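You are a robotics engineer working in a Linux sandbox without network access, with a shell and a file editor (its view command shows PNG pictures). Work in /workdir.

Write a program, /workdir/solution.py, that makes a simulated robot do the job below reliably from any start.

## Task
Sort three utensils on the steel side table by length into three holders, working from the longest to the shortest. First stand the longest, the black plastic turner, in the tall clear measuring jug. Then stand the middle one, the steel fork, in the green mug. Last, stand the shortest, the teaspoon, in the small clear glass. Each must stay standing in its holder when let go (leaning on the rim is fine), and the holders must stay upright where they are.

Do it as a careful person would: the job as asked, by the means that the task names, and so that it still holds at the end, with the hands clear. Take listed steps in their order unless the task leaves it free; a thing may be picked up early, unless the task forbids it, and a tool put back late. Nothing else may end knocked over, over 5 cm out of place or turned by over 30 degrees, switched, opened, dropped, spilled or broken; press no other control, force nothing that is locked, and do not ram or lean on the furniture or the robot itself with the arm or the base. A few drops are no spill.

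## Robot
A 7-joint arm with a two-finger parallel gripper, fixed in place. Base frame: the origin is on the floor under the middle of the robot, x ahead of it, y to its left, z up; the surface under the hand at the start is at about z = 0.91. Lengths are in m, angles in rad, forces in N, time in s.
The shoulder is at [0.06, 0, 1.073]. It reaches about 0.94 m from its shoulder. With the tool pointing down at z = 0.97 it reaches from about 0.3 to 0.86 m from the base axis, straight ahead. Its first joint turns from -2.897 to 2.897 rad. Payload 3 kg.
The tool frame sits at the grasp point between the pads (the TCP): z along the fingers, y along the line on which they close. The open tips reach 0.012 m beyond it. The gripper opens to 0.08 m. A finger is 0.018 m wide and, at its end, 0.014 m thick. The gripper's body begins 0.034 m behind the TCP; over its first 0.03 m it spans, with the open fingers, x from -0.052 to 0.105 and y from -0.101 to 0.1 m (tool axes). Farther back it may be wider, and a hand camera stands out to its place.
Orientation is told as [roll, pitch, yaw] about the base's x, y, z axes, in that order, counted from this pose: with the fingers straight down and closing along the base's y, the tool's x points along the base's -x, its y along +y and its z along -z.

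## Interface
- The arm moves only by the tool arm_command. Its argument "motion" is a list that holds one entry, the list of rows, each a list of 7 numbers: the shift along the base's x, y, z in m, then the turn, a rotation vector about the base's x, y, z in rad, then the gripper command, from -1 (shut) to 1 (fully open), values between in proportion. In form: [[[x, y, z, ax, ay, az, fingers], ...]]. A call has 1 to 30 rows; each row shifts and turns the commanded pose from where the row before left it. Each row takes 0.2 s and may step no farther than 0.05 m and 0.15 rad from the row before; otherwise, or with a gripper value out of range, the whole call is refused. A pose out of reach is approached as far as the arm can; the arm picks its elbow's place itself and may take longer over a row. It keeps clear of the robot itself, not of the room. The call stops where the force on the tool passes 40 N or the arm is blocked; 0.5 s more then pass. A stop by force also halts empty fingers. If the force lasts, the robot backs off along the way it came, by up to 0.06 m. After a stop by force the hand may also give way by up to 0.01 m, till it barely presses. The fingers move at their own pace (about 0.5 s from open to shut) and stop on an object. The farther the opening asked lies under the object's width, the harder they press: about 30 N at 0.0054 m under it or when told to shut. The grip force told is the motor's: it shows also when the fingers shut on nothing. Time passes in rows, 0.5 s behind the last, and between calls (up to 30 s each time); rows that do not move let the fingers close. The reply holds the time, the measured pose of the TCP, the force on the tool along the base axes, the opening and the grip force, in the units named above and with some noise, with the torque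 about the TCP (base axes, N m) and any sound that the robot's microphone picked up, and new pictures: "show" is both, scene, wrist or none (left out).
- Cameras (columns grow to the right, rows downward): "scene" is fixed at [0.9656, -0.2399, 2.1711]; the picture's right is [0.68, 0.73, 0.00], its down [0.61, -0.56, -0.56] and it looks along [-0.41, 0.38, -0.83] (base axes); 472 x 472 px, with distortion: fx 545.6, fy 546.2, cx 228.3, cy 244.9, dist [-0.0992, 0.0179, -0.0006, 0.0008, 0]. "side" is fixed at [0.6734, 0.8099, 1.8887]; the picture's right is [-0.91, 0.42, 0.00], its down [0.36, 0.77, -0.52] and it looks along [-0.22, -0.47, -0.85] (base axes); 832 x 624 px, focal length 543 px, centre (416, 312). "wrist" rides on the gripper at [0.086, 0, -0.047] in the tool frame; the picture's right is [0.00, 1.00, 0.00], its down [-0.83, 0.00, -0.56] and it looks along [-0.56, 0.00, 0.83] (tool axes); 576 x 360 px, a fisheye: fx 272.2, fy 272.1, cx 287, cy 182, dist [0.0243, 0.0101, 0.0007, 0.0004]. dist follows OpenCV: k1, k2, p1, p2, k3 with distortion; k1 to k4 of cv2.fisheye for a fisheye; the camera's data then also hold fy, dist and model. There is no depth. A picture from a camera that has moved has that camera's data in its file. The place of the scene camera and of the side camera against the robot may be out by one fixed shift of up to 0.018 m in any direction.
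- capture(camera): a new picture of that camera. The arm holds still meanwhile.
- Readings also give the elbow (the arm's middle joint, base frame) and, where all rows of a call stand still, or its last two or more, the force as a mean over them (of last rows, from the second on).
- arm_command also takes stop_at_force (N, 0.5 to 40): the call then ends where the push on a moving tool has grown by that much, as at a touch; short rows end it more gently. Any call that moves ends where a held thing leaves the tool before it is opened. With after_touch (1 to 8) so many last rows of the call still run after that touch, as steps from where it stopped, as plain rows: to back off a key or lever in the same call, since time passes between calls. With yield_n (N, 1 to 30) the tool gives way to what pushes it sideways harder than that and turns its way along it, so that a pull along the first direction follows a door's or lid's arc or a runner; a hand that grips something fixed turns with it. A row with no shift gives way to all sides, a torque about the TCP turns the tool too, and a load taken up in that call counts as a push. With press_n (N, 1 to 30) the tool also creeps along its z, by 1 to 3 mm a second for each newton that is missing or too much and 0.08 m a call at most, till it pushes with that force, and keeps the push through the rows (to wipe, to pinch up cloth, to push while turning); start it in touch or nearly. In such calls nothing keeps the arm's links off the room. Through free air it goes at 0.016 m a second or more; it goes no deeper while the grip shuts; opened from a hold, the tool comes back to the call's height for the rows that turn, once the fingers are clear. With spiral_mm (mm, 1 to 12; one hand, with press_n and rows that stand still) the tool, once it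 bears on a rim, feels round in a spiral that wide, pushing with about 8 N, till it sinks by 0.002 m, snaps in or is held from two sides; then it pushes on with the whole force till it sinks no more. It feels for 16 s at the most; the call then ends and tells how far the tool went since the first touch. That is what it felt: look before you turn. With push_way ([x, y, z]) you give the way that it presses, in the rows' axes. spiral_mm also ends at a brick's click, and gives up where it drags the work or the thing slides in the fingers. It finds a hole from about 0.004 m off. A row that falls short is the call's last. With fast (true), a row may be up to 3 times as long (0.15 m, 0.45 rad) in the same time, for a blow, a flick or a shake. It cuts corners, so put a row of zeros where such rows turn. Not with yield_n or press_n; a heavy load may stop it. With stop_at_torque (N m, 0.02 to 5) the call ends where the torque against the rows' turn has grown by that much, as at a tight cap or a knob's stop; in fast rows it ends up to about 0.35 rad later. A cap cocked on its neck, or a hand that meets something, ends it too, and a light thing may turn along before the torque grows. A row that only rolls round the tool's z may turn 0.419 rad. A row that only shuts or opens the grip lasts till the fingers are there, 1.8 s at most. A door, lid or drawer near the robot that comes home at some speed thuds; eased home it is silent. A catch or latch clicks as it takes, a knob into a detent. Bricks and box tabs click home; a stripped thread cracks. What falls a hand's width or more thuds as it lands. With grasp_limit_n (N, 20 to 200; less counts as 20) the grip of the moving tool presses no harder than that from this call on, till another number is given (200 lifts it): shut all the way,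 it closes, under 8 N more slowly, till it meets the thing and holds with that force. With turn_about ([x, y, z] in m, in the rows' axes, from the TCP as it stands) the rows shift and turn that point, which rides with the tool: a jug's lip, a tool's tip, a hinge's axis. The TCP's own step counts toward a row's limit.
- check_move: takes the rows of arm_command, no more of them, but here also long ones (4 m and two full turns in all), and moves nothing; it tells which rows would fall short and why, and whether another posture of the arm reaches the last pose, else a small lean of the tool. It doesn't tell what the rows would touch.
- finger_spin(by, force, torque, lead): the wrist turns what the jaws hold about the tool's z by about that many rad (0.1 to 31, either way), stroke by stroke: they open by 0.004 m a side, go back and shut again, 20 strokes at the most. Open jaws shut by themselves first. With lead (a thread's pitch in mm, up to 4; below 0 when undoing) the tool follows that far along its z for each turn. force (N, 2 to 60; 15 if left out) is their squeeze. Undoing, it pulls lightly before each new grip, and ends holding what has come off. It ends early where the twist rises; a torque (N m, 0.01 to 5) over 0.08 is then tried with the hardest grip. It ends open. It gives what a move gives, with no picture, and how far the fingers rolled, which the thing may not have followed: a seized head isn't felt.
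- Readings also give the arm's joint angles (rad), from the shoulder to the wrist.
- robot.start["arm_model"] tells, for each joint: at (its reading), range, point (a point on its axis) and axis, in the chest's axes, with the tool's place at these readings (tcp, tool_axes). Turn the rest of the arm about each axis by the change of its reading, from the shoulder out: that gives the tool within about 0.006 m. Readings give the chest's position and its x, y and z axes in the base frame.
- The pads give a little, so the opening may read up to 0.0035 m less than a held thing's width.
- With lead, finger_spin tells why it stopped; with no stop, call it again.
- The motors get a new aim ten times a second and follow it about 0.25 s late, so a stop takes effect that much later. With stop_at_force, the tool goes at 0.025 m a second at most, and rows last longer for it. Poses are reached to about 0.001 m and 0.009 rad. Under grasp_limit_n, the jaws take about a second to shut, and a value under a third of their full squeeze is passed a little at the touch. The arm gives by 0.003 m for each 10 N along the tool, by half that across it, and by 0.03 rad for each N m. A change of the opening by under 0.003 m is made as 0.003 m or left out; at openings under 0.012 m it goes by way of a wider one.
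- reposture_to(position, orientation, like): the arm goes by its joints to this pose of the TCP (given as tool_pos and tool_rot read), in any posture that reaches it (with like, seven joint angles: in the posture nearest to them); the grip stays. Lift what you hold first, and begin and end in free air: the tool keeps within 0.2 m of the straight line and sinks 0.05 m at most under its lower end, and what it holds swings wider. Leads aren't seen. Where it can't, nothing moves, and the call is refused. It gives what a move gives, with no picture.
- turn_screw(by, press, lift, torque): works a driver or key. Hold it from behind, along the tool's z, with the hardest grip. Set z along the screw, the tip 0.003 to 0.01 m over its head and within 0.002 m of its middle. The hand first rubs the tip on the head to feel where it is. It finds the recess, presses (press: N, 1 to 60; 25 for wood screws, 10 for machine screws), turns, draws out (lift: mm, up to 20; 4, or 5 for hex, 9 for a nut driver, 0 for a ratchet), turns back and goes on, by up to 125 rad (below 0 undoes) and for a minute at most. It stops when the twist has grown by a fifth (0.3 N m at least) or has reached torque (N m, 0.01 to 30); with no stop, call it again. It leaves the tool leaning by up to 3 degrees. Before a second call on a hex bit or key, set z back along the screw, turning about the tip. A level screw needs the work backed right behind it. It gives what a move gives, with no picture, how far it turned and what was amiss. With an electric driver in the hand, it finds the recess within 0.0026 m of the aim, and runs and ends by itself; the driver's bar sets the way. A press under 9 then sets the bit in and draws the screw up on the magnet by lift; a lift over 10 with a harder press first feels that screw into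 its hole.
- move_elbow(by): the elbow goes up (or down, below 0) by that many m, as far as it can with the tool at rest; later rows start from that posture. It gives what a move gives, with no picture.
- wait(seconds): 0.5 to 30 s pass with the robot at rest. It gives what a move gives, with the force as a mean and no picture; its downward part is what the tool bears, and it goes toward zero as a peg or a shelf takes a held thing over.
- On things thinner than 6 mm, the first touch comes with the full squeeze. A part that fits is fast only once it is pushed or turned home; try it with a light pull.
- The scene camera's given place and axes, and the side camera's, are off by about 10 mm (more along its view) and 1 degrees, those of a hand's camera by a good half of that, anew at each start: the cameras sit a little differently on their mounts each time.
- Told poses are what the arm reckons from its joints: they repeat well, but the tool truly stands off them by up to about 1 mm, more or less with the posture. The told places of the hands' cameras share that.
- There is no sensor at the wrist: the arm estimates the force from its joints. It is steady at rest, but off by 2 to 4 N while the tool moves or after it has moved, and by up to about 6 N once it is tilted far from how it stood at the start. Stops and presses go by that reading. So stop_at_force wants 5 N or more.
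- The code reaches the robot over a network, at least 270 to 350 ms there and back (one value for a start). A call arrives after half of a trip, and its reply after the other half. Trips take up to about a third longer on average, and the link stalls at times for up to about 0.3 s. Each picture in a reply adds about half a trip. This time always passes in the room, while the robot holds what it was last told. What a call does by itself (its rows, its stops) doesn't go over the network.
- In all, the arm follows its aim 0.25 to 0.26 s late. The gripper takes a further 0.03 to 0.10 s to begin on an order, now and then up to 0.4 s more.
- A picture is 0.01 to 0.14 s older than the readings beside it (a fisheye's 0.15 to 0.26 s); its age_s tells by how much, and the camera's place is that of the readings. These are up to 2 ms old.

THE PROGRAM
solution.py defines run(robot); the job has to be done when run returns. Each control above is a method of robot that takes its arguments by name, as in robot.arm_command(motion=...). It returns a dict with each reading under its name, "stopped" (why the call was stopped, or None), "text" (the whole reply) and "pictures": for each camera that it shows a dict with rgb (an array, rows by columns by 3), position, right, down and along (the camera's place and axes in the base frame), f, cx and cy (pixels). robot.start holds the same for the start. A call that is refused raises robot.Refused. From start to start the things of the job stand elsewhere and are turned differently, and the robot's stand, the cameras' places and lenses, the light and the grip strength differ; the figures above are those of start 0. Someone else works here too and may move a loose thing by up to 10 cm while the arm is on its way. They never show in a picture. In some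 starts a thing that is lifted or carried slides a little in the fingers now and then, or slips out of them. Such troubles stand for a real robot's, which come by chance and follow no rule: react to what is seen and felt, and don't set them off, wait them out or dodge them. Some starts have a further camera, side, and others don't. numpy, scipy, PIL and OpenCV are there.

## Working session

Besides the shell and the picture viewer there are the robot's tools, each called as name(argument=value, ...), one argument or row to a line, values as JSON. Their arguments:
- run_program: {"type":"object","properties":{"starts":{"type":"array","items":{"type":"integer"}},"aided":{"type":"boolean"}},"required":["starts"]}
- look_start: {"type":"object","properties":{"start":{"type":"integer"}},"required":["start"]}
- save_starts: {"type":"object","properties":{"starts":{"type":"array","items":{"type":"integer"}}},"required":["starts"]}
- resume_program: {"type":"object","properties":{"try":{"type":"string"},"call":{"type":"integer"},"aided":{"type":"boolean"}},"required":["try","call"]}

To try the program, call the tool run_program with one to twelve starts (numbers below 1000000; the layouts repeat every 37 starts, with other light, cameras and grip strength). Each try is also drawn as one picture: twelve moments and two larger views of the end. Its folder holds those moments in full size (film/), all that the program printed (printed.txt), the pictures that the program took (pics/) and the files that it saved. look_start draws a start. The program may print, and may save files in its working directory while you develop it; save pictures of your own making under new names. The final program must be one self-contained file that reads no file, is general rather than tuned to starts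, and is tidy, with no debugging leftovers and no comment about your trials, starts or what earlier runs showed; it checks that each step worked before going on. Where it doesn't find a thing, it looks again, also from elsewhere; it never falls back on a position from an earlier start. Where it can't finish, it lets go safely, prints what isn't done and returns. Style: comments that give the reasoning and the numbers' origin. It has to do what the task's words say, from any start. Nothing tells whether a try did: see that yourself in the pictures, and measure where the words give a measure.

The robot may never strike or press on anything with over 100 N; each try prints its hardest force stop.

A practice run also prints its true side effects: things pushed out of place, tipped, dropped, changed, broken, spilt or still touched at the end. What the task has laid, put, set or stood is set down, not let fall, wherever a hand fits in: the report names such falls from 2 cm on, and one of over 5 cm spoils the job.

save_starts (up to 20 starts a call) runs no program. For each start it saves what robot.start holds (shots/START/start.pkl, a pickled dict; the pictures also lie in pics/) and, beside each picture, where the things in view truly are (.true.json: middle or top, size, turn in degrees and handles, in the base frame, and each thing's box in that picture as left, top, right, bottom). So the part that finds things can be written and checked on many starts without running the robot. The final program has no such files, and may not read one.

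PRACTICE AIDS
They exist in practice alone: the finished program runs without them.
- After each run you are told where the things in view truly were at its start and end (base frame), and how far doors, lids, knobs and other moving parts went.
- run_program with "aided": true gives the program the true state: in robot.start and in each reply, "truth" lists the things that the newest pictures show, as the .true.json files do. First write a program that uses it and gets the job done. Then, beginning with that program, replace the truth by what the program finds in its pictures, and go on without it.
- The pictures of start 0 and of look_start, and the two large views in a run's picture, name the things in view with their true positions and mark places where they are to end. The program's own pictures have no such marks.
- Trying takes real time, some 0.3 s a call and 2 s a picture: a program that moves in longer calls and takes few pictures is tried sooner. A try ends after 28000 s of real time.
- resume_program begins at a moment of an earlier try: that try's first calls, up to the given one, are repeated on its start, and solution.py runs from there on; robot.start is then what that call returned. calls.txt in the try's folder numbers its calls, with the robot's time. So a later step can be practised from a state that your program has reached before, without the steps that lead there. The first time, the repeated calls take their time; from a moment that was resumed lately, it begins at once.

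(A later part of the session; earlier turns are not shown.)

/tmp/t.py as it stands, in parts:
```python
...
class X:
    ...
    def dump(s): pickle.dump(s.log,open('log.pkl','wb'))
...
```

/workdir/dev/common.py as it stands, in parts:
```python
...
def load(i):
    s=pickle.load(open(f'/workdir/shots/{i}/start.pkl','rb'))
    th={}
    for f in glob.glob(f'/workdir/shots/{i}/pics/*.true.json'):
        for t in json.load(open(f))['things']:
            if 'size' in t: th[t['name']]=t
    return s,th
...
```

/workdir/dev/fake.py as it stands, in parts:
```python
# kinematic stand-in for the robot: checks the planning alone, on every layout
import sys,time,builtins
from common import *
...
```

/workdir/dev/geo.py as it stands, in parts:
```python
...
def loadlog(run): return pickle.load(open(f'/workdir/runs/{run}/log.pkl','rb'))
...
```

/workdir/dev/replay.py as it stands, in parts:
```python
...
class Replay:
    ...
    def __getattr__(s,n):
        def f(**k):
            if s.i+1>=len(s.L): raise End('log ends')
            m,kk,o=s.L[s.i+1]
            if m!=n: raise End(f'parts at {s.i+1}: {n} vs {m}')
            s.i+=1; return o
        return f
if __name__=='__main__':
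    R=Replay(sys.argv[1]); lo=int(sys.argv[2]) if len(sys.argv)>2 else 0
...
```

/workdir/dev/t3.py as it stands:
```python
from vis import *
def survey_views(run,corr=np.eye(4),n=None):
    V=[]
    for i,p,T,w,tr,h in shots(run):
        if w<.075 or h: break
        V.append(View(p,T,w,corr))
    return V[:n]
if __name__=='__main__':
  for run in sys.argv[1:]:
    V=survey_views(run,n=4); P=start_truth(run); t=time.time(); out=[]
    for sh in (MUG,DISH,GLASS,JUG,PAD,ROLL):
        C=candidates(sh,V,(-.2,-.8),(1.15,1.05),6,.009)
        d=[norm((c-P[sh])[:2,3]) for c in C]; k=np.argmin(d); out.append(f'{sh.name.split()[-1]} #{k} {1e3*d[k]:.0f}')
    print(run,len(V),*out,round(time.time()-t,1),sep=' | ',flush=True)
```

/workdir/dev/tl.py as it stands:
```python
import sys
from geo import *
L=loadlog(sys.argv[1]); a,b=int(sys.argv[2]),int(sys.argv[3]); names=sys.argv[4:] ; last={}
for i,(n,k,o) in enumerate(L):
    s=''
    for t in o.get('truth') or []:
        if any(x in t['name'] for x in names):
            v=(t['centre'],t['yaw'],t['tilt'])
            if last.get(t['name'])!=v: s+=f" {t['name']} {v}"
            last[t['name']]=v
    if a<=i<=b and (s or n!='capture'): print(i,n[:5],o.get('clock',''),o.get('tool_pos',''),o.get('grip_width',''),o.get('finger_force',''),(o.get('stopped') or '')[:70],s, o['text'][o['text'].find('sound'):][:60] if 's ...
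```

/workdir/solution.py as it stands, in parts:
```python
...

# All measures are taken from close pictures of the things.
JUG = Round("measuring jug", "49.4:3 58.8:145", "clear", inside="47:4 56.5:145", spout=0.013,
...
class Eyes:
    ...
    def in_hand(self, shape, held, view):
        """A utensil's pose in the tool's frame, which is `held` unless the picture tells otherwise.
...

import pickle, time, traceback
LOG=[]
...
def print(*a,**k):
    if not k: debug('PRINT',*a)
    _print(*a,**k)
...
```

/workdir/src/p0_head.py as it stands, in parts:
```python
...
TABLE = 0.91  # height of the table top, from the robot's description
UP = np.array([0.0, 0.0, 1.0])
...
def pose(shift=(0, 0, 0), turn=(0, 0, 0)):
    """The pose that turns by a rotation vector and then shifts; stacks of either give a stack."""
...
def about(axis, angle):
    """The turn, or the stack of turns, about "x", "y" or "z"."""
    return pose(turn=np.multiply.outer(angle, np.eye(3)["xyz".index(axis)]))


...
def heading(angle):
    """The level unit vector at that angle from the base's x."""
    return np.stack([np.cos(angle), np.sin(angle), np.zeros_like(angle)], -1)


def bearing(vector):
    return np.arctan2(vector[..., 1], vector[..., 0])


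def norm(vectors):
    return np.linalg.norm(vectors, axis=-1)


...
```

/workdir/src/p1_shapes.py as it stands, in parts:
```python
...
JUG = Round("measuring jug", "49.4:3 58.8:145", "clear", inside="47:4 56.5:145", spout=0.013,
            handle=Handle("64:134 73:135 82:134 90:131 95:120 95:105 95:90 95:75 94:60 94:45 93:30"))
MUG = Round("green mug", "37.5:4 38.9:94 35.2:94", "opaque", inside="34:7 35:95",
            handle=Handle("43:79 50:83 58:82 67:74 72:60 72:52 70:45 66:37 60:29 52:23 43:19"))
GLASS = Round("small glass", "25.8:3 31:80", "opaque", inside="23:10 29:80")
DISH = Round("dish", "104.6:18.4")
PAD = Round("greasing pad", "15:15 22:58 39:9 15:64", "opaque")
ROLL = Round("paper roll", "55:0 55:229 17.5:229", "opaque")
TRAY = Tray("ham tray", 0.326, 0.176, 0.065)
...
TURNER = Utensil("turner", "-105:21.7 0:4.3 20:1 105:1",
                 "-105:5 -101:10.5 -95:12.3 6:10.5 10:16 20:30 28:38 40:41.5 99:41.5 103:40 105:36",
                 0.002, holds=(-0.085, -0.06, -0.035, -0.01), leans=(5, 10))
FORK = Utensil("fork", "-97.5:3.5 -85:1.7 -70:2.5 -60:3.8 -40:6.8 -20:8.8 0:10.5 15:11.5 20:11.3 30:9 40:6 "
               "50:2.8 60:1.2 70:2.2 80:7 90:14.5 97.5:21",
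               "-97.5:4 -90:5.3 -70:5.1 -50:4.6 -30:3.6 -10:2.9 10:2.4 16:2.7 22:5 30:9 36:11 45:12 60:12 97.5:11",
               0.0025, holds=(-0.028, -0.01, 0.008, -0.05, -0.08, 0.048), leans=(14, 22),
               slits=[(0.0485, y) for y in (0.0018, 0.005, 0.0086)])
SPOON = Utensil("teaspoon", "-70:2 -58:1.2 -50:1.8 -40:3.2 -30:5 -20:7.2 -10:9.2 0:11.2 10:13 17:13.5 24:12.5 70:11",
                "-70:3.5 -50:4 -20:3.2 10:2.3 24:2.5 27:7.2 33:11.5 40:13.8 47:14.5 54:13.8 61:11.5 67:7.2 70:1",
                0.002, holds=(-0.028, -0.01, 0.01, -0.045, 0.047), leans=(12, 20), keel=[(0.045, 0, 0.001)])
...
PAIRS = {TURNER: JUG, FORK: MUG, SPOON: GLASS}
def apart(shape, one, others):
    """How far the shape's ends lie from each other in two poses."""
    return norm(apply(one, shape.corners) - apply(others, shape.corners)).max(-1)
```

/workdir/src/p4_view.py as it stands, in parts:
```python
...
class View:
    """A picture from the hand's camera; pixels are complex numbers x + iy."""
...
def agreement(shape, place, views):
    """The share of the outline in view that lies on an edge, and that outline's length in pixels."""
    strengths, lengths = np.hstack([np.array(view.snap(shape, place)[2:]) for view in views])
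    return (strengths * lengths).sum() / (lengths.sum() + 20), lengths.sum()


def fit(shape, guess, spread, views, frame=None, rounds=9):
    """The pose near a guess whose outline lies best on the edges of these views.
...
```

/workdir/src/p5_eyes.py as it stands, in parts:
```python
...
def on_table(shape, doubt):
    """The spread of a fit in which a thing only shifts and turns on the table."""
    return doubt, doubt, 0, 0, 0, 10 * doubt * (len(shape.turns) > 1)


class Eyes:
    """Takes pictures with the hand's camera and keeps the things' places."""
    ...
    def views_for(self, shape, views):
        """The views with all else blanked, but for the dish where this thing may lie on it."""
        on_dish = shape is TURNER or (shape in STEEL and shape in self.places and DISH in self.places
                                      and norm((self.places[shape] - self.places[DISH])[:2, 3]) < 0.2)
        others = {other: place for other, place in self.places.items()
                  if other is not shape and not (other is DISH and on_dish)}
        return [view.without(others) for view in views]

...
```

```bash
cd /workdir/dev; for s in 16; do sed -n '/pick fork/,$p' ../runs/012_start$s/debug.txt | awk '$2!="route" || $5>0.003' | cut -c1-150; python tl.py 012_start$s 85 204 mug teaspoon | grep "mug\|teaspoon" | cut -c1-170 | head -40; done
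```

```text
93 pick fork 5 1.14 [[0.307, -0.0, -0.952], [-0.028, -0.0, 0.015]]
97 follow fork 0.57 0.53 1072 4.9
99 follow fork 0.58 0.4 1113 1.0
100 down None [ 0.9 -0.3  0. ]
101 shut 0.0084
110 hand 0.53 0.54 14
110 follow green mug 0.05 0.05 614 6.8
110 PRINT fork: the green mug is not where it was
122 search green mug [0.418 0.253] [   0.54 1228.6 ] [2.29, 0.26]
126 search green mug [0.418 0.254] [   0.55 1937.89] [2.67, 1.25]
126 follow green mug 0.6 0.6 709 0.9
128 hand 0.59 0.64 14
128 follow green mug 0.51 0.51 803 1.3
128 stand fork 7 0.33
132 hand 0.58 0.64 17
133 in None [ 0.1  0.1 -0.1] 0.0084
134 gone? green mug 0.45 485
135 in None [0.1 0.1 1.5] 0.0084
136 gone? green mug 0.36 1642
143 stands fork 9.6 [[0.5, 229.87], [0.5, 178.29]]
143 pick teaspoon 348 3.98 [[-0.21, -0.0, -0.978], [0.047, 0.0, 0.014]]
147 follow teaspoon 0.42 0.38 344 2.1
149 follow teaspoon 0.35 0.2 304 2.6
149 PRINT teaspoon: the teaspoon is not where it was
157 search teaspoon [0.464 0.397] [  0.61 544.07] [2.21, 1.09, 1.06, 1.1]
159 search teaspoon [0.464 0.397] [  0.6  831.26] [2.44, 1.1, 1.16, 1.31]
159 follow teaspoon 0.47 0.59 287 0.3
159 pick teaspoon 230 3.95 [[-0.575, -0.0, -0.818], [0.01, 0.0, 0.016]]
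164 follow teaspoon 0.61 0.55 416 2.0
166 follow teaspoon 0.69 0.49 499 0.6
167 down None [ 0.4 -0.6  0.1]
168 shut 0.0049
169 PRINT teaspoon: the utensil slipped out of the fingers
175 search teaspoon [0.4   0.432] [  0.52 559.72] [1.8, 1.81, 1.41, 1.5]
177 search teaspoon [0.399 0.432] [  0.52 853.9 ] [1.99, 2.14, 1.62, 1.68]
177 follow teaspoon 0.54 0.53 295 3.0
177 pick teaspoon 0 0.82 [[0.572, -0.0, -0.82], [-0.028, 0.0, 0.016]]
183 follow teaspoon 0.52 0.58 480 1.1
185 follow teaspoon 0.51 0.53 643 1.2
186 down None [ 0.2  0.5 -0.5]
187 shut 0.0076
191 hand 0.51 0.61 13
191 follow small glass 0.54 0.54 270 2.6
191 stand teaspoon 8 0.61
193 hand 0.54 0.55 5
194 in None [-0.2  0.1  0.7] 0.0076
195 gone? small glass 0.56 457
196 in None [ 0.   0.1 -0.2] 0.0076
197 gone? small glass 0.53 561
203 stands teaspoon 6.6 [[0.41, 146.53], [0.44, 147.7]]
204 PRINT The turner stands in the measuring jug.
204 PRINT The fork stands in the green mug.
204 PRINT The teaspoon stands in the small glass.
204 cpu 51
169 arm_c 285.7 [0.4731, 0.3941, 1.0056] 0.0 17.5   teaspoon ([0.433, 0.409, 0.954], -17.0, 14) 
170 arm_c 287.1 [0.4733, 0.3942, 1.0056] 0.016 0.1   teaspoon ([0.402, 0.432, 0.918], -1.0, 176) 
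187 arm_c 313.4 [0.3696, 0.4334, 0.9253] 0.0076 22.2   teaspoon ([0.401, 0.433, 0.918], 0.0, 177) 
188 arm_c 315.2 [0.3692, 0.4325, 1.0057] 0.0076 21.7   teaspoon ([0.401, 0.432, 0.998], 0.0, 178) 
189 repos 317.8 [0.3383, 0.4508, 1.0689] 0.0076 21.7   teaspoon ([0.363, 0.443, 1.049], -22.0, 147) 
190 repos 319.8 [0.3083, 0.4685, 1.1326] 0.0076 22.0   teaspoon ([0.317, 0.464, 1.101], -40.0, 114) 
191 captu       teaspoon ([0.317, 0.464, 1.102], -40.0, 115) 
192 repos 323.4 [0.1894, 0.5401, 1.1121] 0.0076 22.1   teaspoon ([0.189, 0.54, 1.079], -57.0, 101) 
193 captu       teaspoon ([0.19, 0.539, 1.08], -57.0, 101) 
194 arm_c 327.5 [0.1895, 0.5397, 1.0685] 0.0076 21.9   teaspoon ([0.19, 0.539, 1.036], -57.0, 101) 
195 captu       teaspoon ([0.189, 0.539, 1.036], -57.0, 101) 
196 arm_c 331.3 [0.1897, 0.5397, 1.0216] 0.0076 21.6   teaspoon ([0.19, 0.539, 0.989], -57.0, 101) 
198 arm_c 333.3 [0.1898, 0.5397, 1.0215] 0.0236 0.1   teaspoon ([0.182, 0.549, 0.976], -55.0, 126) 
```

```bash
cd /workdir/dev; python tl.py 012_start16 0 112 mug | awk 'NR<3 || /mug/ || ($1>60 && $1<92)' | cut -c1-170 | head -50; grep -n "mug\|pick\|stand" ../runs/012_start16/debug.txt | head -20 | cut -c1-120
```

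```text
0 start 0.0 [0.3857, 0.379, 1.3354] 0.0802 0.0   tea mug ([0.365, 0.301, 0.957], 174.0, 0) 
1 repos 1.8 [0.2294, 0.4386, 1.3341] 0.0802 0.1   
43 repos 83.1 [0.3205, 0.3576, 1.0586] 0.0384 0.1   tea mug ([0.4, 0.253, 0.957], 175.0, 0) 
61 arm_c 110.2 [0.3697, 0.5339, 0.9271] 0.041 0.0   
62 arm_c 112.0 [0.3694, 0.5343, 1.0085] 0.041 0.0   
63 arm_c 113.7 [0.3692, 0.5341, 1.0095] 0.038 0.1   
64 repos 115.8 [0.3703, 0.534, 1.0097] 0.038 0.1   
65 repos 117.8 [0.3699, 0.5344, 1.0089] 0.038 0.1   
66 repos 119.8 [0.3689, 0.5341, 1.0088] 0.038 0.1   
67 repos 121.0 [0.3691, 0.5339, 1.0085] 0.038 0.1   
69 arm_c 123.0 [0.3699, 0.5348, 0.9519] 0.038 0.0   
71 arm_c 125.7 [0.3714, 0.5344, 0.9292] 0.038 0.1   
72 arm_c 127.2 [0.3713, 0.5343, 0.9293] 0.0251 21.6   
73 arm_c 128.8 [0.3695, 0.5344, 1.0075] 0.0251 22.2   
74 repos 131.8 [0.5066, 0.3992, 1.0872] 0.0251 22.1   
75 repos 133.8 [0.5367, 0.2087, 1.1654] 0.0251 21.9   
77 repos 136.7 [0.5959, 0.195, 1.2519] 0.0251 21.5   
78 repos 138.0 [0.6309, 0.1567, 1.2868] 0.0251 22.0   
79 repos 139.1 [0.6269, 0.1193, 1.2986] 0.0251 22.2   
80 repos 140.2 [0.6108, 0.0749, 1.2667] 0.0251 22.0   
82 arm_c 146.2 [0.6111, 0.0781, 1.187] 0.0251 22.6   
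84 arm_c 151.8 [0.6111, 0.0759, 1.1052] 0.0251 21.6   
86 arm_c 153.7 [0.611, 0.0761, 1.1055] 0.041 0.0   
87 arm_c 155.4 [0.5889, 0.089, 1.1703] 0.041 0.0   
88 repos 157.3 [0.5818, 0.101, 1.1747] 0.041 0.1   
89 repos 158.5 [0.5792, 0.1063, 1.1771] 0.041 0.0   
91 repos 161.2 [0.5913, 0.0955, 1.1786] 0.041 0.0   
8:15 anchor green mug [   0.54 1299.2 ]
33:40 pick turner 39 4.23 [[-0.375, -0.0, -0.927], [-0.085, 0.0, 0.018]]
42:62 pick turner 0 0.54 [[0.574, -0.0, -0.819], [-0.085, 0.0, 0.018]]
51:76 stand turner 22 0.27
60:93 stands turner 17.8 [[0.72, 572.74], [0.84, 532.85]]
61:93 pick fork 5 1.14 [[0.307, -0.0, -0.952], [-0.028, -0.0, 0.015]]
69:110 follow green mug 0.05 0.05 614 6.8
70:110 PRINT fork: the green mug is not where it was
73:122 search green mug [0.418 0.253] [   0.54 1228.6 ] [2.29, 0.26]
75:126 search green mug [0.418 0.254] [   0.55 1937.89] [2.67, 1.25]
76:126 follow green mug 0.6 0.6 709 0.9
79:128 follow green mug 0.51 0.51 803 1.3
80:128 stand fork 7 0.33
84:134 gone? green mug 0.45 485
86:136 gone? green mug 0.36 1642
89:143 stands fork 9.6 [[0.5, 229.87], [0.5, 178.29]]
90:143 pick teaspoon 348 3.98 [[-0.21, -0.0, -0.978], [0.047, 0.0, 0.014]]
101:159 pick teaspoon 230 3.95 [[-0.575, -0.0, -0.818], [0.01, 0.0, 0.016]]
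114:177 pick teaspoon 0 0.82 [[0.572, -0.0, -0.82], [-0.028, 0.0, 0.016]]
123:191 stand teaspoon 8 0.61
```

```bash
cd /workdir/dev; cat > snap.py <<'E'
# replays runs with their own solution.py and stores the program's state at each look
import sys,pickle,copy,os
from geo import loadlog
import numpy as np
class End(BaseException): pass
for run_ in sys.argv[1:]:
    src=open(f'/workdir/runs/{run_}/solution.py').read(); G={'__name__':'builtins'}
    exec(compile(src[:src.index('import pickle, time')],'s','exec'),G)
    class Replay:
        class Refused(Exception): pass
        def __init__(s): s.L=loadlog(run_); s.start=s.L[0][2]; s.i=0
        def __getattr__(s,n):
            def f(**k):
                if s.i+1>=len(s.L): raise End('log ends')
                m,kk,o=s.L[s.i+1]
                if m!=n: raise End(f'parts at {s.i+1}')
                s.i+=1; return o
            return f
    R=Replay(); G['debug']=lambda *a:0; G['print']=lambda *a:0; S=[]
    ol=G['Job'].look
    def look(self):
        v=ol(self); S.append(dict(i=R.i,pic=R.L[R.i][2]['pictures']['wrist'],tool=v.tool,width=v.width,corr=self.eyes.correction,places={k.name:p.copy() for k,p in self.places.items()},
            hand=self.in_hand and self.in_hand.name,held=self.held,lost=[s.name for s in self.lost],done=[s.name for s in self.done],by=[sys._getframe(k).f_code.co_name for k in (1,2,3)],truth=R.L[R.i][2].get('truth'),
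            shape=getattr(sys._getframe(1).f_locals.get('shape') or sys._getframe(2).f_locals.get('shape'),'name',None)))
        return v
    G['Job'].look=look
    try: G['run'](R)
    except End as e: print(run_,e)
    pickle.dump(S,open(f'snap_{run_}.pkl','wb')); print(run_,len(S),flush=True)
E
export OMP_NUM_THREADS=1; (timeout 560 python snap.py 012_start2 012_start4 012_start15 012_start9 011_start0 & timeout 560 python snap.py 012_start5 012_start11 012_start13 012_start16 011_start7; wait)
```

```text
012_start2 78
012_start5 89
012_start4 42
012_start11 37
012_start13 37
012_start15 40
012_start16 51
012_start9 48
011_start0 39
011_start7 52
```

```bash
cd /workdir/dev; cat > sn.py <<'E'
from t6 import *
SH={s.name:s for s in (JUG,MUG,GLASS,DISH,PAD,ROLL,TRAY,TURNER,FORK,SPOON)}; NAME={v:k for k,v in TRUE.items()}
def snaps(pats):
    for f in sorted(g for p in pats for g in glob.glob(f'snap_{p}.pkl')):
        for s in pickle.load(open(f,'rb')):
            s['run']=f[5:-4].replace('_start','.'); E=Eyes.__new__(Eyes); E.places={SH[k]:p for k,p in s['places'].items()}; E.correction=s['corr']; s['E']=E
            s['view']=lambda s=s:View(s['pic'],s['tool'],s['width'],s['corr'])
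            s['tr']={TRUE[t['name']]:t for t in s['truth'] or [] if t['name'] in TRUE}
            yield s
E
cat > t19.py <<'E'
from sn import *
out=[]
for s in snaps(sys.argv[1:]):
    E=s['E']
    if len(E.places)<10: continue
    v=s['view']()
    for h in PAIRS.values():
        if agreement(h,E.places[h],[v])[1]<100: continue
        W=E.views_for(h,[v]); a,l=agreement(h,fit(h,E.places[h],(.002,.002,.002,0,0,0),W),W)
        off=norm(np.array(s['tr'][h]['centre'][:2])-E.places[h][:2,3]) if h in s['tr'] else -1
        d=norm(v.camera[:3,3]-E.places[h][:3,3]-h.top/2*UP)
        if l>100: out.append((h.name,a,l,off,d))
        if l>150 and (a<.27 or off>.01): print(s['run'],s['i'],s['by'][0],h.name,'%.2f %.0f off %.3f d %.2f'%(a,l,off,d))
for h in PAIRS.values(): print(h.name,np.round(np.percentile([o[1] for o in out if o[0]==h.name and o[2]>150],[0,1,5,20,50]),2),sum(o[0]==h.name and o[2]>150 for o in out))
E
export OMP_NUM_THREADS=1; python t19.py '012_start[2459]' > o1.txt & python t19.py '012_start1*' '011*' > o2.txt; wait; cat o1.txt o2.txt
```

```text
012.2 49 pick green mug 0.64 258 off 0.017 d 0.26
012.2 80 look_at measuring jug 0.47 743 off 0.013 d 0.29
012.2 88 stand measuring jug 0.43 1011 off 0.015 d 0.12
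012.2 92 look_at measuring jug 0.47 599 off 0.015 d 0.23
012.2 96 look_at measuring jug 0.46 743 off 0.015 d 0.25
012.2 101 pick green mug 0.53 1110 off 0.017 d 0.16
012.2 103 pick green mug 0.42 556 off 0.017 d 0.12
012.2 114 look_at green mug 0.57 620 off 0.017 d 0.29
012.2 118 stand green mug 0.56 413 off 0.020 d 0.13
012.2 120 stand green mug 0.62 1374 off 0.020 d 0.09
012.2 124 look_at green mug 0.54 650 off 0.020 d 0.21
012.2 127 look_at green mug 0.56 637 off 0.020 d 0.22
012.2 142 look_at green mug 0.58 287 off 0.020 d 0.37
012.4 100 look_at measuring jug 0.50 730 off 0.014 d 0.28
012.4 108 stand measuring jug 0.48 750 off 0.014 d 0.10
012.4 113 look_at measuring jug 0.44 611 off 0.014 d 0.23
012.4 117 look_at measuring jug 0.45 667 off 0.014 d 0.24
012.4 122 pick green mug 0.60 542 off 0.019 d 0.21
012.4 124 pick green mug 0.48 220 off 0.019 d 0.18
012.4 131 look_at green mug 0.65 845 off 0.019 d 0.21
012.4 137 stand green mug 0.58 535 off 0.019 d 0.13
012.4 139 stand green mug 0.63 1287 off 0.019 d 0.09
012.4 143 look_at green mug 0.64 765 off 0.019 d 0.21
012.4 146 look_at green mug 0.64 771 off 0.019 d 0.21
012.4 176 look_at green mug 0.52 298 off 0.019 d 0.53
012.5 49 pick green mug 0.56 165 off 0.018 d 0.28
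012.5 79 look_at measuring jug 0.51 712 off 0.015 d 0.28
012.5 87 stand measuring jug 0.46 997 off 0.012 d 0.11
012.5 91 look_at measuring jug 0.47 612 off 0.012 d 0.23
012.5 94 look_at measuring jug 0.43 818 off 0.012 d 0.24
012.5 102 pick measuring jug 0.52 339 off 0.012 d 0.23
012.5 111 look_at green mug 0.65 615 off 0.018 d 0.28
012.5 115 stand green mug 0.48 507 off 0.015 d 0.13
012.5 117 stand green mug 0.73 1397 off 0.015 d 0.09
012.5 122 look_at green mug 0.56 762 off 0.015 d 0.22
012.5 125 look_at green mug 0.58 768 off 0.015 d 0.22
measuring jug [0.43 0.43 0.43 0.45 0.47] 13
green mug [0.42 0.43 0.48 0.53 0.58] 23
small glass [0.39 0.4  0.45 0.52 0.57] 40
011.0 47 pick green mug 0.60 480 off 0.018 d 0.20
011.0 49 pick green mug 0.53 206 off 0.018 d 0.17
011.0 72 look_at measuring jug 0.55 756 off 0.016 d 0.29
011.0 81 stand measuring jug 0.38 948 off 0.014 d 0.12
011.0 85 look_at measuring jug 0.49 560 off 0.014 d 0.27
011.0 89 look_at measuring jug 0.43 658 off 0.014 d 0.28
011.0 119 look_at green mug 0.52 613 off 0.018 d 0.29
011.0 123 stand green mug 0.45 641 off 0.019 d 0.14
011.0 125 stand green mug 0.60 1312 off 0.019 d 0.10
011.0 129 look_at green mug 0.46 615 off 0.019 d 0.25
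011.0 131 look_at green mug 0.55 587 off 0.019 d 0.25
011.0 159 look_at green mug 0.44 261 off 0.019 d 0.49
011.0 162 look_at measuring jug 0.55 315 off 0.014 d 0.57
011.7 68 pick measuring jug 0.60 460 off 0.014 d 0.21
011.7 70 pick measuring jug 0.52 355 off 0.014 d 0.19
011.7 81 look_at measuring jug 0.57 746 off 0.014 d 0.29
011.7 81 look_at green mug 0.62 395 off 0.017 d 0.40
011.7 86 stand green mug 0.67 224 off 0.017 d 0.40
011.7 88 stand measuring jug 0.61 154 off 0.016 d 0.20
011.7 88 stand green mug 0.61 463 off 0.017 d 0.35
011.7 90 stand measuring jug 0.63 662 off 0.016 d 0.13
011.7 90 stand green mug 0.61 431 off 0.017 d 0.31
011.7 95 look_at measuring jug 0.54 585 off 0.015 d 0.29
011.7 95 look_at green mug 0.57 472 off 0.017 d 0.39
011.7 98 look_at measuring jug 0.45 598 off 0.015 d 0.29
011.7 98 look_at green mug 0.61 310 off 0.017 d 0.44
011.7 103 pick measuring jug 0.50 160 off 0.015 d 0.30
011.7 115 look_at measuring jug 0.44 663 off 0.015 d 0.27
011.7 115 look_at green mug 0.63 600 off 0.017 d 0.30
011.7 120 stand green mug 0.51 572 off 0.020 d 0.14
011.7 122 stand green mug 0.61 997 off 0.020 d 0.11
011.7 127 look_at measuring jug 0.48 431 off 0.015 d 0.30
011.7 127 look_at green mug 0.58 604 off 0.021 d 0.26
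011.7 131 look_at green mug 0.61 608 off 0.021 d 0.26
011.7 179 look_at measuring jug 0.51 346 off 0.015 d 0.52
011.7 179 look_at green mug 0.54 190 off 0.021 d 0.47
011.7 192 look_at measuring jug 0.37 253 off 0.015 d 0.44
011.7 199 look_at green mug 0.47 279 off 0.021 d 0.60
011.7 202 look_at measuring jug 0.53 316 off 0.015 d 0.43
011.7 202 look_at green mug 0.51 289 off 0.021 d 0.52
011.7 205 look_at measuring jug 0.42 278 off 0.015 d 0.43
011.7 205 look_at green mug 0.62 273 off 0.021 d 0.56
011.7 214 look_at measuring jug 0.38 187 off 0.015 d 0.43
011.7 214 look_at green mug 0.53 219 off 0.021 d 0.59
011.7 217 look_at measuring jug 0.33 302 off 0.015 d 0.44
011.7 217 look_at green mug 0.50 243 off 0.021 d 0.59
011.7 220 look_at measuring jug 0.39 152 off 0.015 d 0.36
011.7 220 look_at green mug 0.50 307 off 0.021 d 0.53
011.7 223 look_at green mug 0.53 278 off 0.021 d 0.49
012.11 66 pick green mug 0.62 548 off 0.019 d 0.23
012.11 68 pick green mug 0.54 203 off 0.019 d 0.20
012.11 79 look_at measuring jug 0.55 750 off 0.017 d 0.30
012.11 87 stand measuring jug 0.39 771 off 0.015 d 0.13
012.11 92 look_at measuring jug 0.52 645 off 0.015 d 0.26
012.11 95 look_at measuring jug 0.47 664 off 0.015 d 0.26
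012.11 95 look_at green mug 0.64 354 off 0.019 d 0.43
012.11 99 pick measuring jug 0.49 419 off 0.015 d 0.22
012.11 101 pick measuring jug 0.45 360 off 0.015 d 0.19
012.11 107 look_at green mug 0.68 594 off 0.019 d 0.30
012.11 111 stand green mug 0.58 654 off 0.020 d 0.14
012.11 113 stand green mug 0.53 1142 off 0.020 d 0.11
012.11 117 look_at green mug 0.59 691 off 0.019 d 0.23
012.11 119 look_at green mug 0.59 619 off 0.019 d 0.24
012.11 135 stand green mug 0.62 504 off 0.019 d 0.17
012.11 137 stand green mug 0.46 541 off 0.019 d 0.15
012.11 139 stand green mug 0.39 764 off 0.019 d 0.15
012.11 144 look_at green mug 0.63 630 off 0.019 d 0.26
012.11 146 look_at green mug 0.59 548 off 0.019 d 0.23
012.13 77 look_at measuring jug 0.54 763 off 0.014 d 0.29
012.13 85 stand measuring jug 0.46 764 off 0.013 d 0.13
012.13 89 look_at measuring jug 0.51 573 off 0.013 d 0.24
012.13 93 look_at measuring jug 0.41 693 off 0.013 d 0.26
012.13 93 look_at green mug 0.61 184 off 0.018 d 0.37
012.13 113 look_at green mug 0.62 798 off 0.018 d 0.22
012.13 119 stand green mug 0.55 300 off 0.018 d 0.12
012.13 121 stand green mug 0.35 1399 off 0.018 d 0.08
012.13 126 look_at green mug 0.55 702 off 0.018 d 0.23
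012.13 129 look_at measuring jug 0.62 501 off 0.013 d 0.39
012.13 129 look_at green mug 0.56 742 off 0.018 d 0.23
012.13 144 look_at green mug 0.51 557 off 0.018 d 0.20
012.13 156 look_at green mug 0.61 238 off 0.018 d 0.24
012.13 159 look_at green mug 0.60 534 off 0.018 d 0.33
012.15 44 pick green mug 0.43 183 off 0.018 d 0.28
012.15 70 look_at measuring jug 0.57 767 off 0.015 d 0.29
012.15 80 stand measuring jug 0.41 1067 off 0.015 d 0.12
012.15 84 look_at measuring jug 0.49 625 off 0.015 d 0.24
012.15 88 look_at measuring jug 0.49 768 off 0.015 d 0.25
012.15 93 pick green mug 0.57 214 off 0.018 d 0.24
012.15 109 pick green mug 0.69 169 off 0.018 d 0.27
012.15 118 look_at green mug 0.66 613 off 0.018 d 0.29
012.15 120 stand green mug 0.63 178 off 0.017 d 0.17
012.15 122 stand green mug 0.60 704 off 0.017 d 0.13
012.15 124 stand green mug 0.54 1303 off 0.017 d 0.10
012.15 128 look_at green mug 0.68 646 off 0.017 d 0.22
012.15 131 look_at green mug 0.67 675 off 0.017 d 0.22
012.15 147 look_at measuring jug 0.50 161 off 0.015 d 0.46
012.16 76 look_at measuring jug 0.47 678 off 0.016 d 0.28
012.16 85 stand measuring jug 0.53 481 off 0.012 d 0.12
012.16 90 look_at measuring jug 0.43 719 off 0.012 d 0.24
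012.16 93 look_at measuring jug 0.47 670 off 0.012 d 0.25
012.16 110 look_at measuring jug 0.50 415 off 0.012 d 0.26
012.16 110 look_at green mug 0.03 609 off 0.050 d 0.28
012.16 117 look_at measuring jug 0.44 390 off 0.012 d 0.38
012.16 117 look_at green mug 0.09 604 off 0.050 d 0.26
012.16 122 look_at green mug 0.09 523 off 0.050 d 0.35
012.16 126 look_at green mug 0.06 457 off 0.050 d 0.29
012.16 128 look_at green mug 0.59 776 off 0.017 d 0.21
012.16 134 stand green mug 0.45 485 off 0.018 d 0.10
012.16 136 stand green mug 0.36 1642 off 0.018 d 0.07
012.16 141 look_at green mug 0.56 726 off 0.018 d 0.21
012.16 143 look_at measuring jug 0.36 240 off 0.012 d 0.31
012.16 143 look_at green mug 0.54 551 off 0.018 d 0.29
012.16 147 pick green mug 0.58 762 off 0.018 d 0.22
012.16 149 pick green mug 0.59 229 off 0.018 d 0.21
012.16 155 look_at green mug 0.50 203 off 0.018 d 0.24
012.16 157 look_at green mug 0.62 447 off 0.018 d 0.25
012.16 159 look_at green mug 0.60 457 off 0.018 d 0.23
012.16 164 pick green mug 0.50 499 off 0.018 d 0.20
012.16 166 pick green mug 0.43 215 off 0.018 d 0.17
012.16 173 look_at measuring jug 0.37 290 off 0.012 d 0.42
012.16 173 look_at green mug 0.56 576 off 0.018 d 0.29
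012.16 175 look_at measuring jug 0.40 397 off 0.012 d 0.44
012.16 175 look_at green mug 0.55 525 off 0.018 d 0.30
012.16 177 look_at measuring jug 0.41 260 off 0.012 d 0.48
012.16 177 look_at green mug 0.55 576 off 0.018 d 0.31
012.16 183 pick green mug 0.51 262 off 0.018 d 0.21
012.16 185 pick green mug 0.39 171 off 0.018 d 0.19
measuring jug [0.33 0.34 0.37 0.41 0.48] 48
green mug [0.03 0.05 0.32 0.48 0.56] 79
small glass [0.32 0.34 0.43 0.5  0.56] 56
```

```bash
cd /workdir/dev; cat > t20.py <<'E'
from sn import *
import collections
rng=np.random.default_rng(1); D=collections.defaultdict(list); seen=collections.Counter()
for s in snaps(sys.argv[1:]):
    if s['by'][0]!='pick': continue
    sh=SH[s['shape']]; E=s['E']; low=s['tool'][2,3]<TABLE+.065
    if sh is TURNER and rng.random()<.6: continue
    seen[s['run'],sh.name,low]+=1
    if seen[s['run'],sh.name,low]>3: continue
    W=E.views_for(sh,[s['view']()]); p=fit(sh,E.places[sh],on_table(sh,.005),W); a0,l0=agreement(sh,p,W)
    if a0<.2: continue
    res=[]
    for d in (-.09,-.06,-.035,.035,.06,.09):
        g=p@pose((d,rng.normal()*.002,0)); g[2,3]=p[2,3]
        q=fit(sh,g,on_table(sh,.005),W); a,l=agreement(sh,q,W); res.append(a if l>120 and apart(sh,p,q)>.012 else 0)
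    side=[]
    for k in range(6):
        g=pose(rng.uniform(.015,.06)*heading(np.array(rng.uniform(0,7))))@p@about('z',rng.normal()*.2); q=fit(sh,g,on_table(sh,.005),W); a,l=agreement(sh,q,W); side.append(a if l>120 and apart(sh,p,q)>.012 else 0)
    print(s['run'],s['i'],sh.name[:2],'low' if low else 'hi ','%.2f %4.0f'%(a0,l0),np.round(res,2),'%.2f'%max(side))
E
export OMP_NUM_THREADS=1; python t20.py '012_start[2459]' > o1.txt & python t20.py '012_start1*' > o2.txt; wait; cat o1.txt o2.txt | sort -k3,4 | sed 's/  */ /g; s/0\././g'
```

```text
012.11 99 fo hi .47 1039 [.24 .31 .34 .34 .26 .33] .25
012.13 99 fo hi .54 984 [.28 .25 .41 .42 .36 .36] .35
012.15 109 fo hi .62 1088 [.25 .27 .39 .47 .28 .34] .44
012.15 93 fo hi .66 1005 [.27 .3 .44 .57 .39 .42] .57
012.16 97 fo hi .57 1072 [.27 .25 .42 .51 .42 .45] .43
012.2 101 fo hi .60 1033 [.28 .29 .47 .33 .22 .26] .34
012.4 122 fo hi .54 1121 [.29 .31 .4 .47 .3 .29] .31
012.5 102 fo hi .55 1130 [.31 .32 .35 .36 .23 .26] .37
012.9 111 fo hi .50 1042 [.23 .28 .33 .32 .26 .18] .26
012.9 126 fo hi .46 1042 [.25 .3 .3 .32 .21 .22] .32
012.11 101 fo low .61 1336 [.29 .32 .48 . .39 .41] .39
012.13 101 fo low .55 1005 [.21 .26 .31 .41 .39 .37] .35
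012.15 111 fo low .65 1426 [.31 .26 .37 .56 .43 .44] .40
012.15 95 fo low .65 684 [.3 .36 .45 .52 .44 .37] .39
012.16 99 fo low .58 1113 [.26 .27 .35 . .36 .31] .39
012.2 103 fo low .56 1396 [.29 .29 .35 .37 .32 .33] .37
012.4 124 fo low .61 1420 [.31 .3 .39 .55 .48 .47] .50
012.5 104 fo low .66 1438 [.26 .29 .37 .57 .48 .43] .47
012.9 128 fo low .50 1349 [.23 .27 .36 .4 .34 .32] .37
012.11 123 te hi .54 482 [.17 .18 .31 .31 .33 .45] .27
012.13 134 te hi .55 447 [.15 .16 .29 .35 .37 .33] .36
012.15 138 te hi .56 444 [. .27 .38 .33 .27 .2 ] .30
012.16 147 te hi .42 344 [.16 .14 .21 .27 .2 .16] .20
012.16 164 te hi .61 416 [.18 .24 .38 .47 .3 .31] .28
012.16 183 te hi .52 480 [.24 .21 .35 .36 .21 .12] .37
012.2 131 te hi .44 424 [.18 .25 .33 .36 .23 .2 ] .34
012.2 148 te hi .44 411 [.17 .16 .25 .2 .24 .31] .33
012.2 159 te hi .45 400 [.13 .17 .29 .21 .23 .26] .32
012.4 152 te hi .48 494 [.14 .28 .31 .31 .29 .3 ] .34
012.5 131 te hi .57 448 [.18 .21 .38 .36 .36 .3 ] .34
012.5 147 te hi .60 443 [.16 .22 .37 .43 .36 .29] .32
012.5 163 te hi .59 442 [.14 .22 .35 .42 .42 .21] .18
012.9 153 te hi .44 431 [.14 .15 .19 .33 .35 .36] .27
012.9 169 te hi .48 434 [.15 .16 .28 .25 .23 .19] .27
012.11 125 te low .53 594 [.19 .15 .28 .42 .44 .52] .33
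012.13 136 te low .51 568 [.18 .17 .3 .28 .38 .25] .38
012.15 140 te low .58 618 [.27 .28 .41 .3 .26 .19] .30
012.16 149 te low .35 304 [.15 .16 . .19 .18 .2 ] .18
012.16 166 te low .69 499 [.2 .31 .5 .63 .42 .33] .63
012.16 185 te low .51 643 [.3 .28 .35 .37 .36 .25] .31
012.2 150 te low .46 435 [. .23 .22 .2 .22 .21] .26
012.2 161 te low .42 460 [. .15 .26 .22 .22 .25] .24
012.4 154 te low .51 722 [.25 .24 .33 .31 .42 .38] .14
012.5 133 te low .46 636 [.21 .1 .23 .34 .32 .37] .40
012.5 149 te low .46 634 [.23 .18 .15 .35 .32 .46] .19
012.5 165 te low .47 634 [.2 .15 .16 .38 .35 .43] .35
012.9 155 te low .48 586 [.18 .14 .32 .28 .28 .33] .24
012.9 171 te low .50 599 [.29 .26 .33 .28 .28 .23] .28
012.16 68 tu hi .87 653 [.2 .21 .38 .59 .31 .18] .35
012.4 67 tu hi .86 639 [.19 .25 .33 .58 .37 .18] .24
012.11 50 tu low .61 317 [.19 .24 .32 .57 . . ] .58
012.16 49 tu low .54 297 [.19 .25 .29 .42 . . ] .41
012.2 51 tu low .50 299 [.19 .26 .32 .5 . . ] .43
```

```bash
cd /workdir/dev; cat > t21.py <<'E'
from sn import *
import collections
rng=np.random.default_rng(1); seen=collections.Counter()
def rivals(sh,p,W):
    out=[]
    for d in np.arange(-.1,.101,.0125):
        if abs(d)<.01: continue
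        q=fit(sh,pose(d*heading(bearing(p[:3,0])))@p,on_table(sh,.004),W,rounds=5)
        if apart(sh,p,q)>.012: out.append(agreement(sh,q,W))
    return np.array(out)
def ratio(a,R,e): return max((R[:,0]-.15)*R[:,1]**e)/((a[0]-.15)*a[1]**e)
for s in snaps(sys.argv[1:]):
    if s['by'][0]!='pick': continue
    sh=SH[s['shape']]; E=s['E']; low=s['tool'][2,3]<TABLE+.065
    if sh is TURNER and rng.random()<.6: continue
    seen[s['run'],sh.name,low]+=1
    if seen[s['run'],sh.name,low]>2: continue
    W=E.views_for(sh,[s['view']()]); p=fit(sh,E.places[sh],on_table(sh,.005),W); a0=agreement(sh,p,W)
    if a0[0]<.2: continue
    t=time.time(); R=rivals(sh,p,W); t=time.time()-t; res=[]
    for d in (-.06,-.03,.03,.06,.09):
        g=pose(d*heading(bearing(p[:3,0])))@p
        q=fit(sh,g,on_table(sh,.005),W); a=agreement(sh,q,W)
        if a[1]>120 and a[0]>.3 and apart(sh,p,q)>.012: R2=rivals(sh,q,W); res.append('%.2f/%.2f'%(ratio(a,R2,.25),ratio(a,R2,.5)))
    print(s['run'],s['i'],sh.name[:2],'low' if low else 'hi ','%.2f'%a0[0],'true %.2f/%.2f'%(ratio(a0,R,.25),ratio(a0,R,.5)),'wrong',*res)
print(t)
E
export OMP_NUM_THREADS=1; python t21.py '012_start[2459]' > o1.txt & python t21.py '012_start1*' > o2.txt; wait; cat o1.txt o2.txt | sort -k3,4 | sed 's/  */ /g; s/\([ /]\)0\./\1./g'
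```

```text
0.31629109382629395
0.37433695793151855
012.11 99 fo hi .47 true .73/.74 wrong 2.04/2.05 1.64/1.63 2.13/2.72
012.13 99 fo hi .54 true .77/.72 wrong 2.05/1.97 1.36/1.46 2.32/2.87 2.24/2.93
012.15 109 fo hi .62 true .78/.78 wrong 1.42/1.42 1.28/1.28 3.08/3.26 2.92/3.49
012.15 93 fo hi .66 true .78/.76 wrong 3.25/3.19 1.72/1.69 1.25/1.30 2.35/2.62 2.45/3.25
012.16 97 fo hi .57 true .87/.85 wrong 1.18/1.27 2.12/2.55 1.85/2.42
012.2 101 fo hi .60 true .70/.70 wrong 1.43/1.44 2.12/2.10
012.4 122 fo hi .54 true .82/.82 wrong 2.74/2.88 1.54/1.55 1.26/1.26
012.5 102 fo hi .55 true .58/.57 wrong 2.55/2.70 1.89/1.90
012.9 111 fo hi .50 true .51/.51 wrong
012.9 126 fo hi .46 true .76/.76 wrong 1.38/1.39
012.11 101 fo low .61 true .71/.72 wrong 2.79/2.85 1.95/1.95 2.22/2.56 2.34/3.03
012.13 101 fo low .55 true .67/.63 wrong 2.25/2.01 1.61/1.73 2.00/2.34 2.27/2.79
012.15 111 fo low .65 true .88/.84 wrong 1.43/1.43 1.14/1.19 1.69/1.88 2.11/2.73
012.15 95 fo low .65 true .74/.78 wrong 2.11/1.86 1.54/1.40 1.39/1.47 1.95/2.27 3.76/5.01
012.16 99 fo low .58 true .77/.72 wrong 1.98/1.79 1.25/1.34 1.84/2.13
012.2 103 fo low .56 true .78/.78 wrong 1.37/1.37 1.69/1.69 2.60/2.78 2.91/3.52
012.4 124 fo low .61 true .83/.81 wrong 1.19/1.23 1.62/1.85
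012.5 104 fo low .66 true .87/.84 wrong 1.15/1.19 2.27/2.59 2.38/3.05
012.9 128 fo low .50 true .84/.84 wrong 1.75/1.77 1.21/1.21 2.14/2.35 2.45/3.15
012.11 123 te hi .54 true .58/.47 wrong 2.47/2.52 2.47/2.57 1.92/2.12 1.74/2.15
012.13 134 te hi .55 true .52/.53 wrong 1.94/1.92 2.56/2.64 1.66/1.83 2.62/2.99
012.15 138 te hi .56 true .60/.59 wrong 1.78/1.80 2.41/2.40
012.16 147 te hi .42 true .60/.62 wrong
012.16 164 te hi .61 true .69/.67 wrong 1.93/1.89 1.44/1.48 3.18/3.40
012.2 131 te hi .44 true .74/.73 wrong 1.46/1.44 1.39/1.42
012.2 148 te hi .44 true .43/.42 wrong
012.4 152 te hi .48 true .65/.66 wrong 1.90/1.92 1.92/1.90
012.5 131 te hi .57 true .73/.74 wrong 1.40/1.38 1.75/1.82 2.25/2.42 3.09/3.51
012.5 147 te hi .60 true .68/.69 wrong 1.46/1.43 1.70/1.80 2.38/2.59
012.9 153 te hi .44 true .65/.61 wrong 1.67/1.70 1.54/1.65 1.72/2.14
012.9 169 te hi .48 true .53/.53 wrong 1.91/1.92
012.11 125 te low .53 true .82/.69 wrong 2.35/2.35 1.94/1.99 2.24/2.42 1.23/1.46
012.13 136 te low .51 true .81/.63 wrong 1.64/1.78
012.15 140 te low .58 true .65/.63 wrong 1.48/1.53 2.50/2.48
012.16 149 te low .35 true .22/.21 wrong
012.16 166 te low .69 true .87/.85 wrong 3.09/2.92 1.33/1.33 1.13/1.16 2.20/2.44 3.84/4.93
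012.2 150 te low .46 true .25/.26 wrong
012.4 154 te low .51 true .66/.59 wrong 1.68/1.73 1.41/1.57 1.97/2.34
012.5 133 te low .46 true 1.11/.89 wrong 1.91/1.99 1.98/2.09 1.15/1.34
012.5 149 te low .46 true .78/.67 wrong 1.60/1.67 2.04/2.15 1.02/.96
012.9 155 te low .48 true .59/.58 wrong 1.99/2.03 1.68/1.43
012.9 171 te low .50 true .57/.57 wrong 1.76/1.80
012.13 65 tu hi .90 true .63/.62 wrong 1.59/1.62 3.20/3.43
012.15 62 tu hi .76 true .64/.61 wrong 3.06/3.05 1.79/1.89 3.12/3.43
012.4 67 tu hi .86 true .65/.64 wrong 3.20/3.05 1.72/1.78 3.65/3.91
012.5 49 tu hi .79 true .71/.66 wrong 2.41/2.37 1.25/1.33 4.82/5.68
012.11 50 tu low .61 true 1.02/.95 wrong 3.10/2.91 1.34/1.50
012.11 68 tu low .89 true .62/.61 wrong 3.32/3.24 1.60/1.64 4.69/5.08
012.16 49 tu low .54 true .89/.81 wrong 1.34/1.46
012.2 51 tu low .50 true 1.04/.97 wrong 2.02/1.78 1.23/1.34
012.2 69 tu low .67 true .82/.81 wrong 2.14/2.14 1.46/1.51 3.23/3.65
012.5 69 tu low .77 true .61/.59 wrong 3.94/3.95 1.91/1.97 3.85/4.24
```

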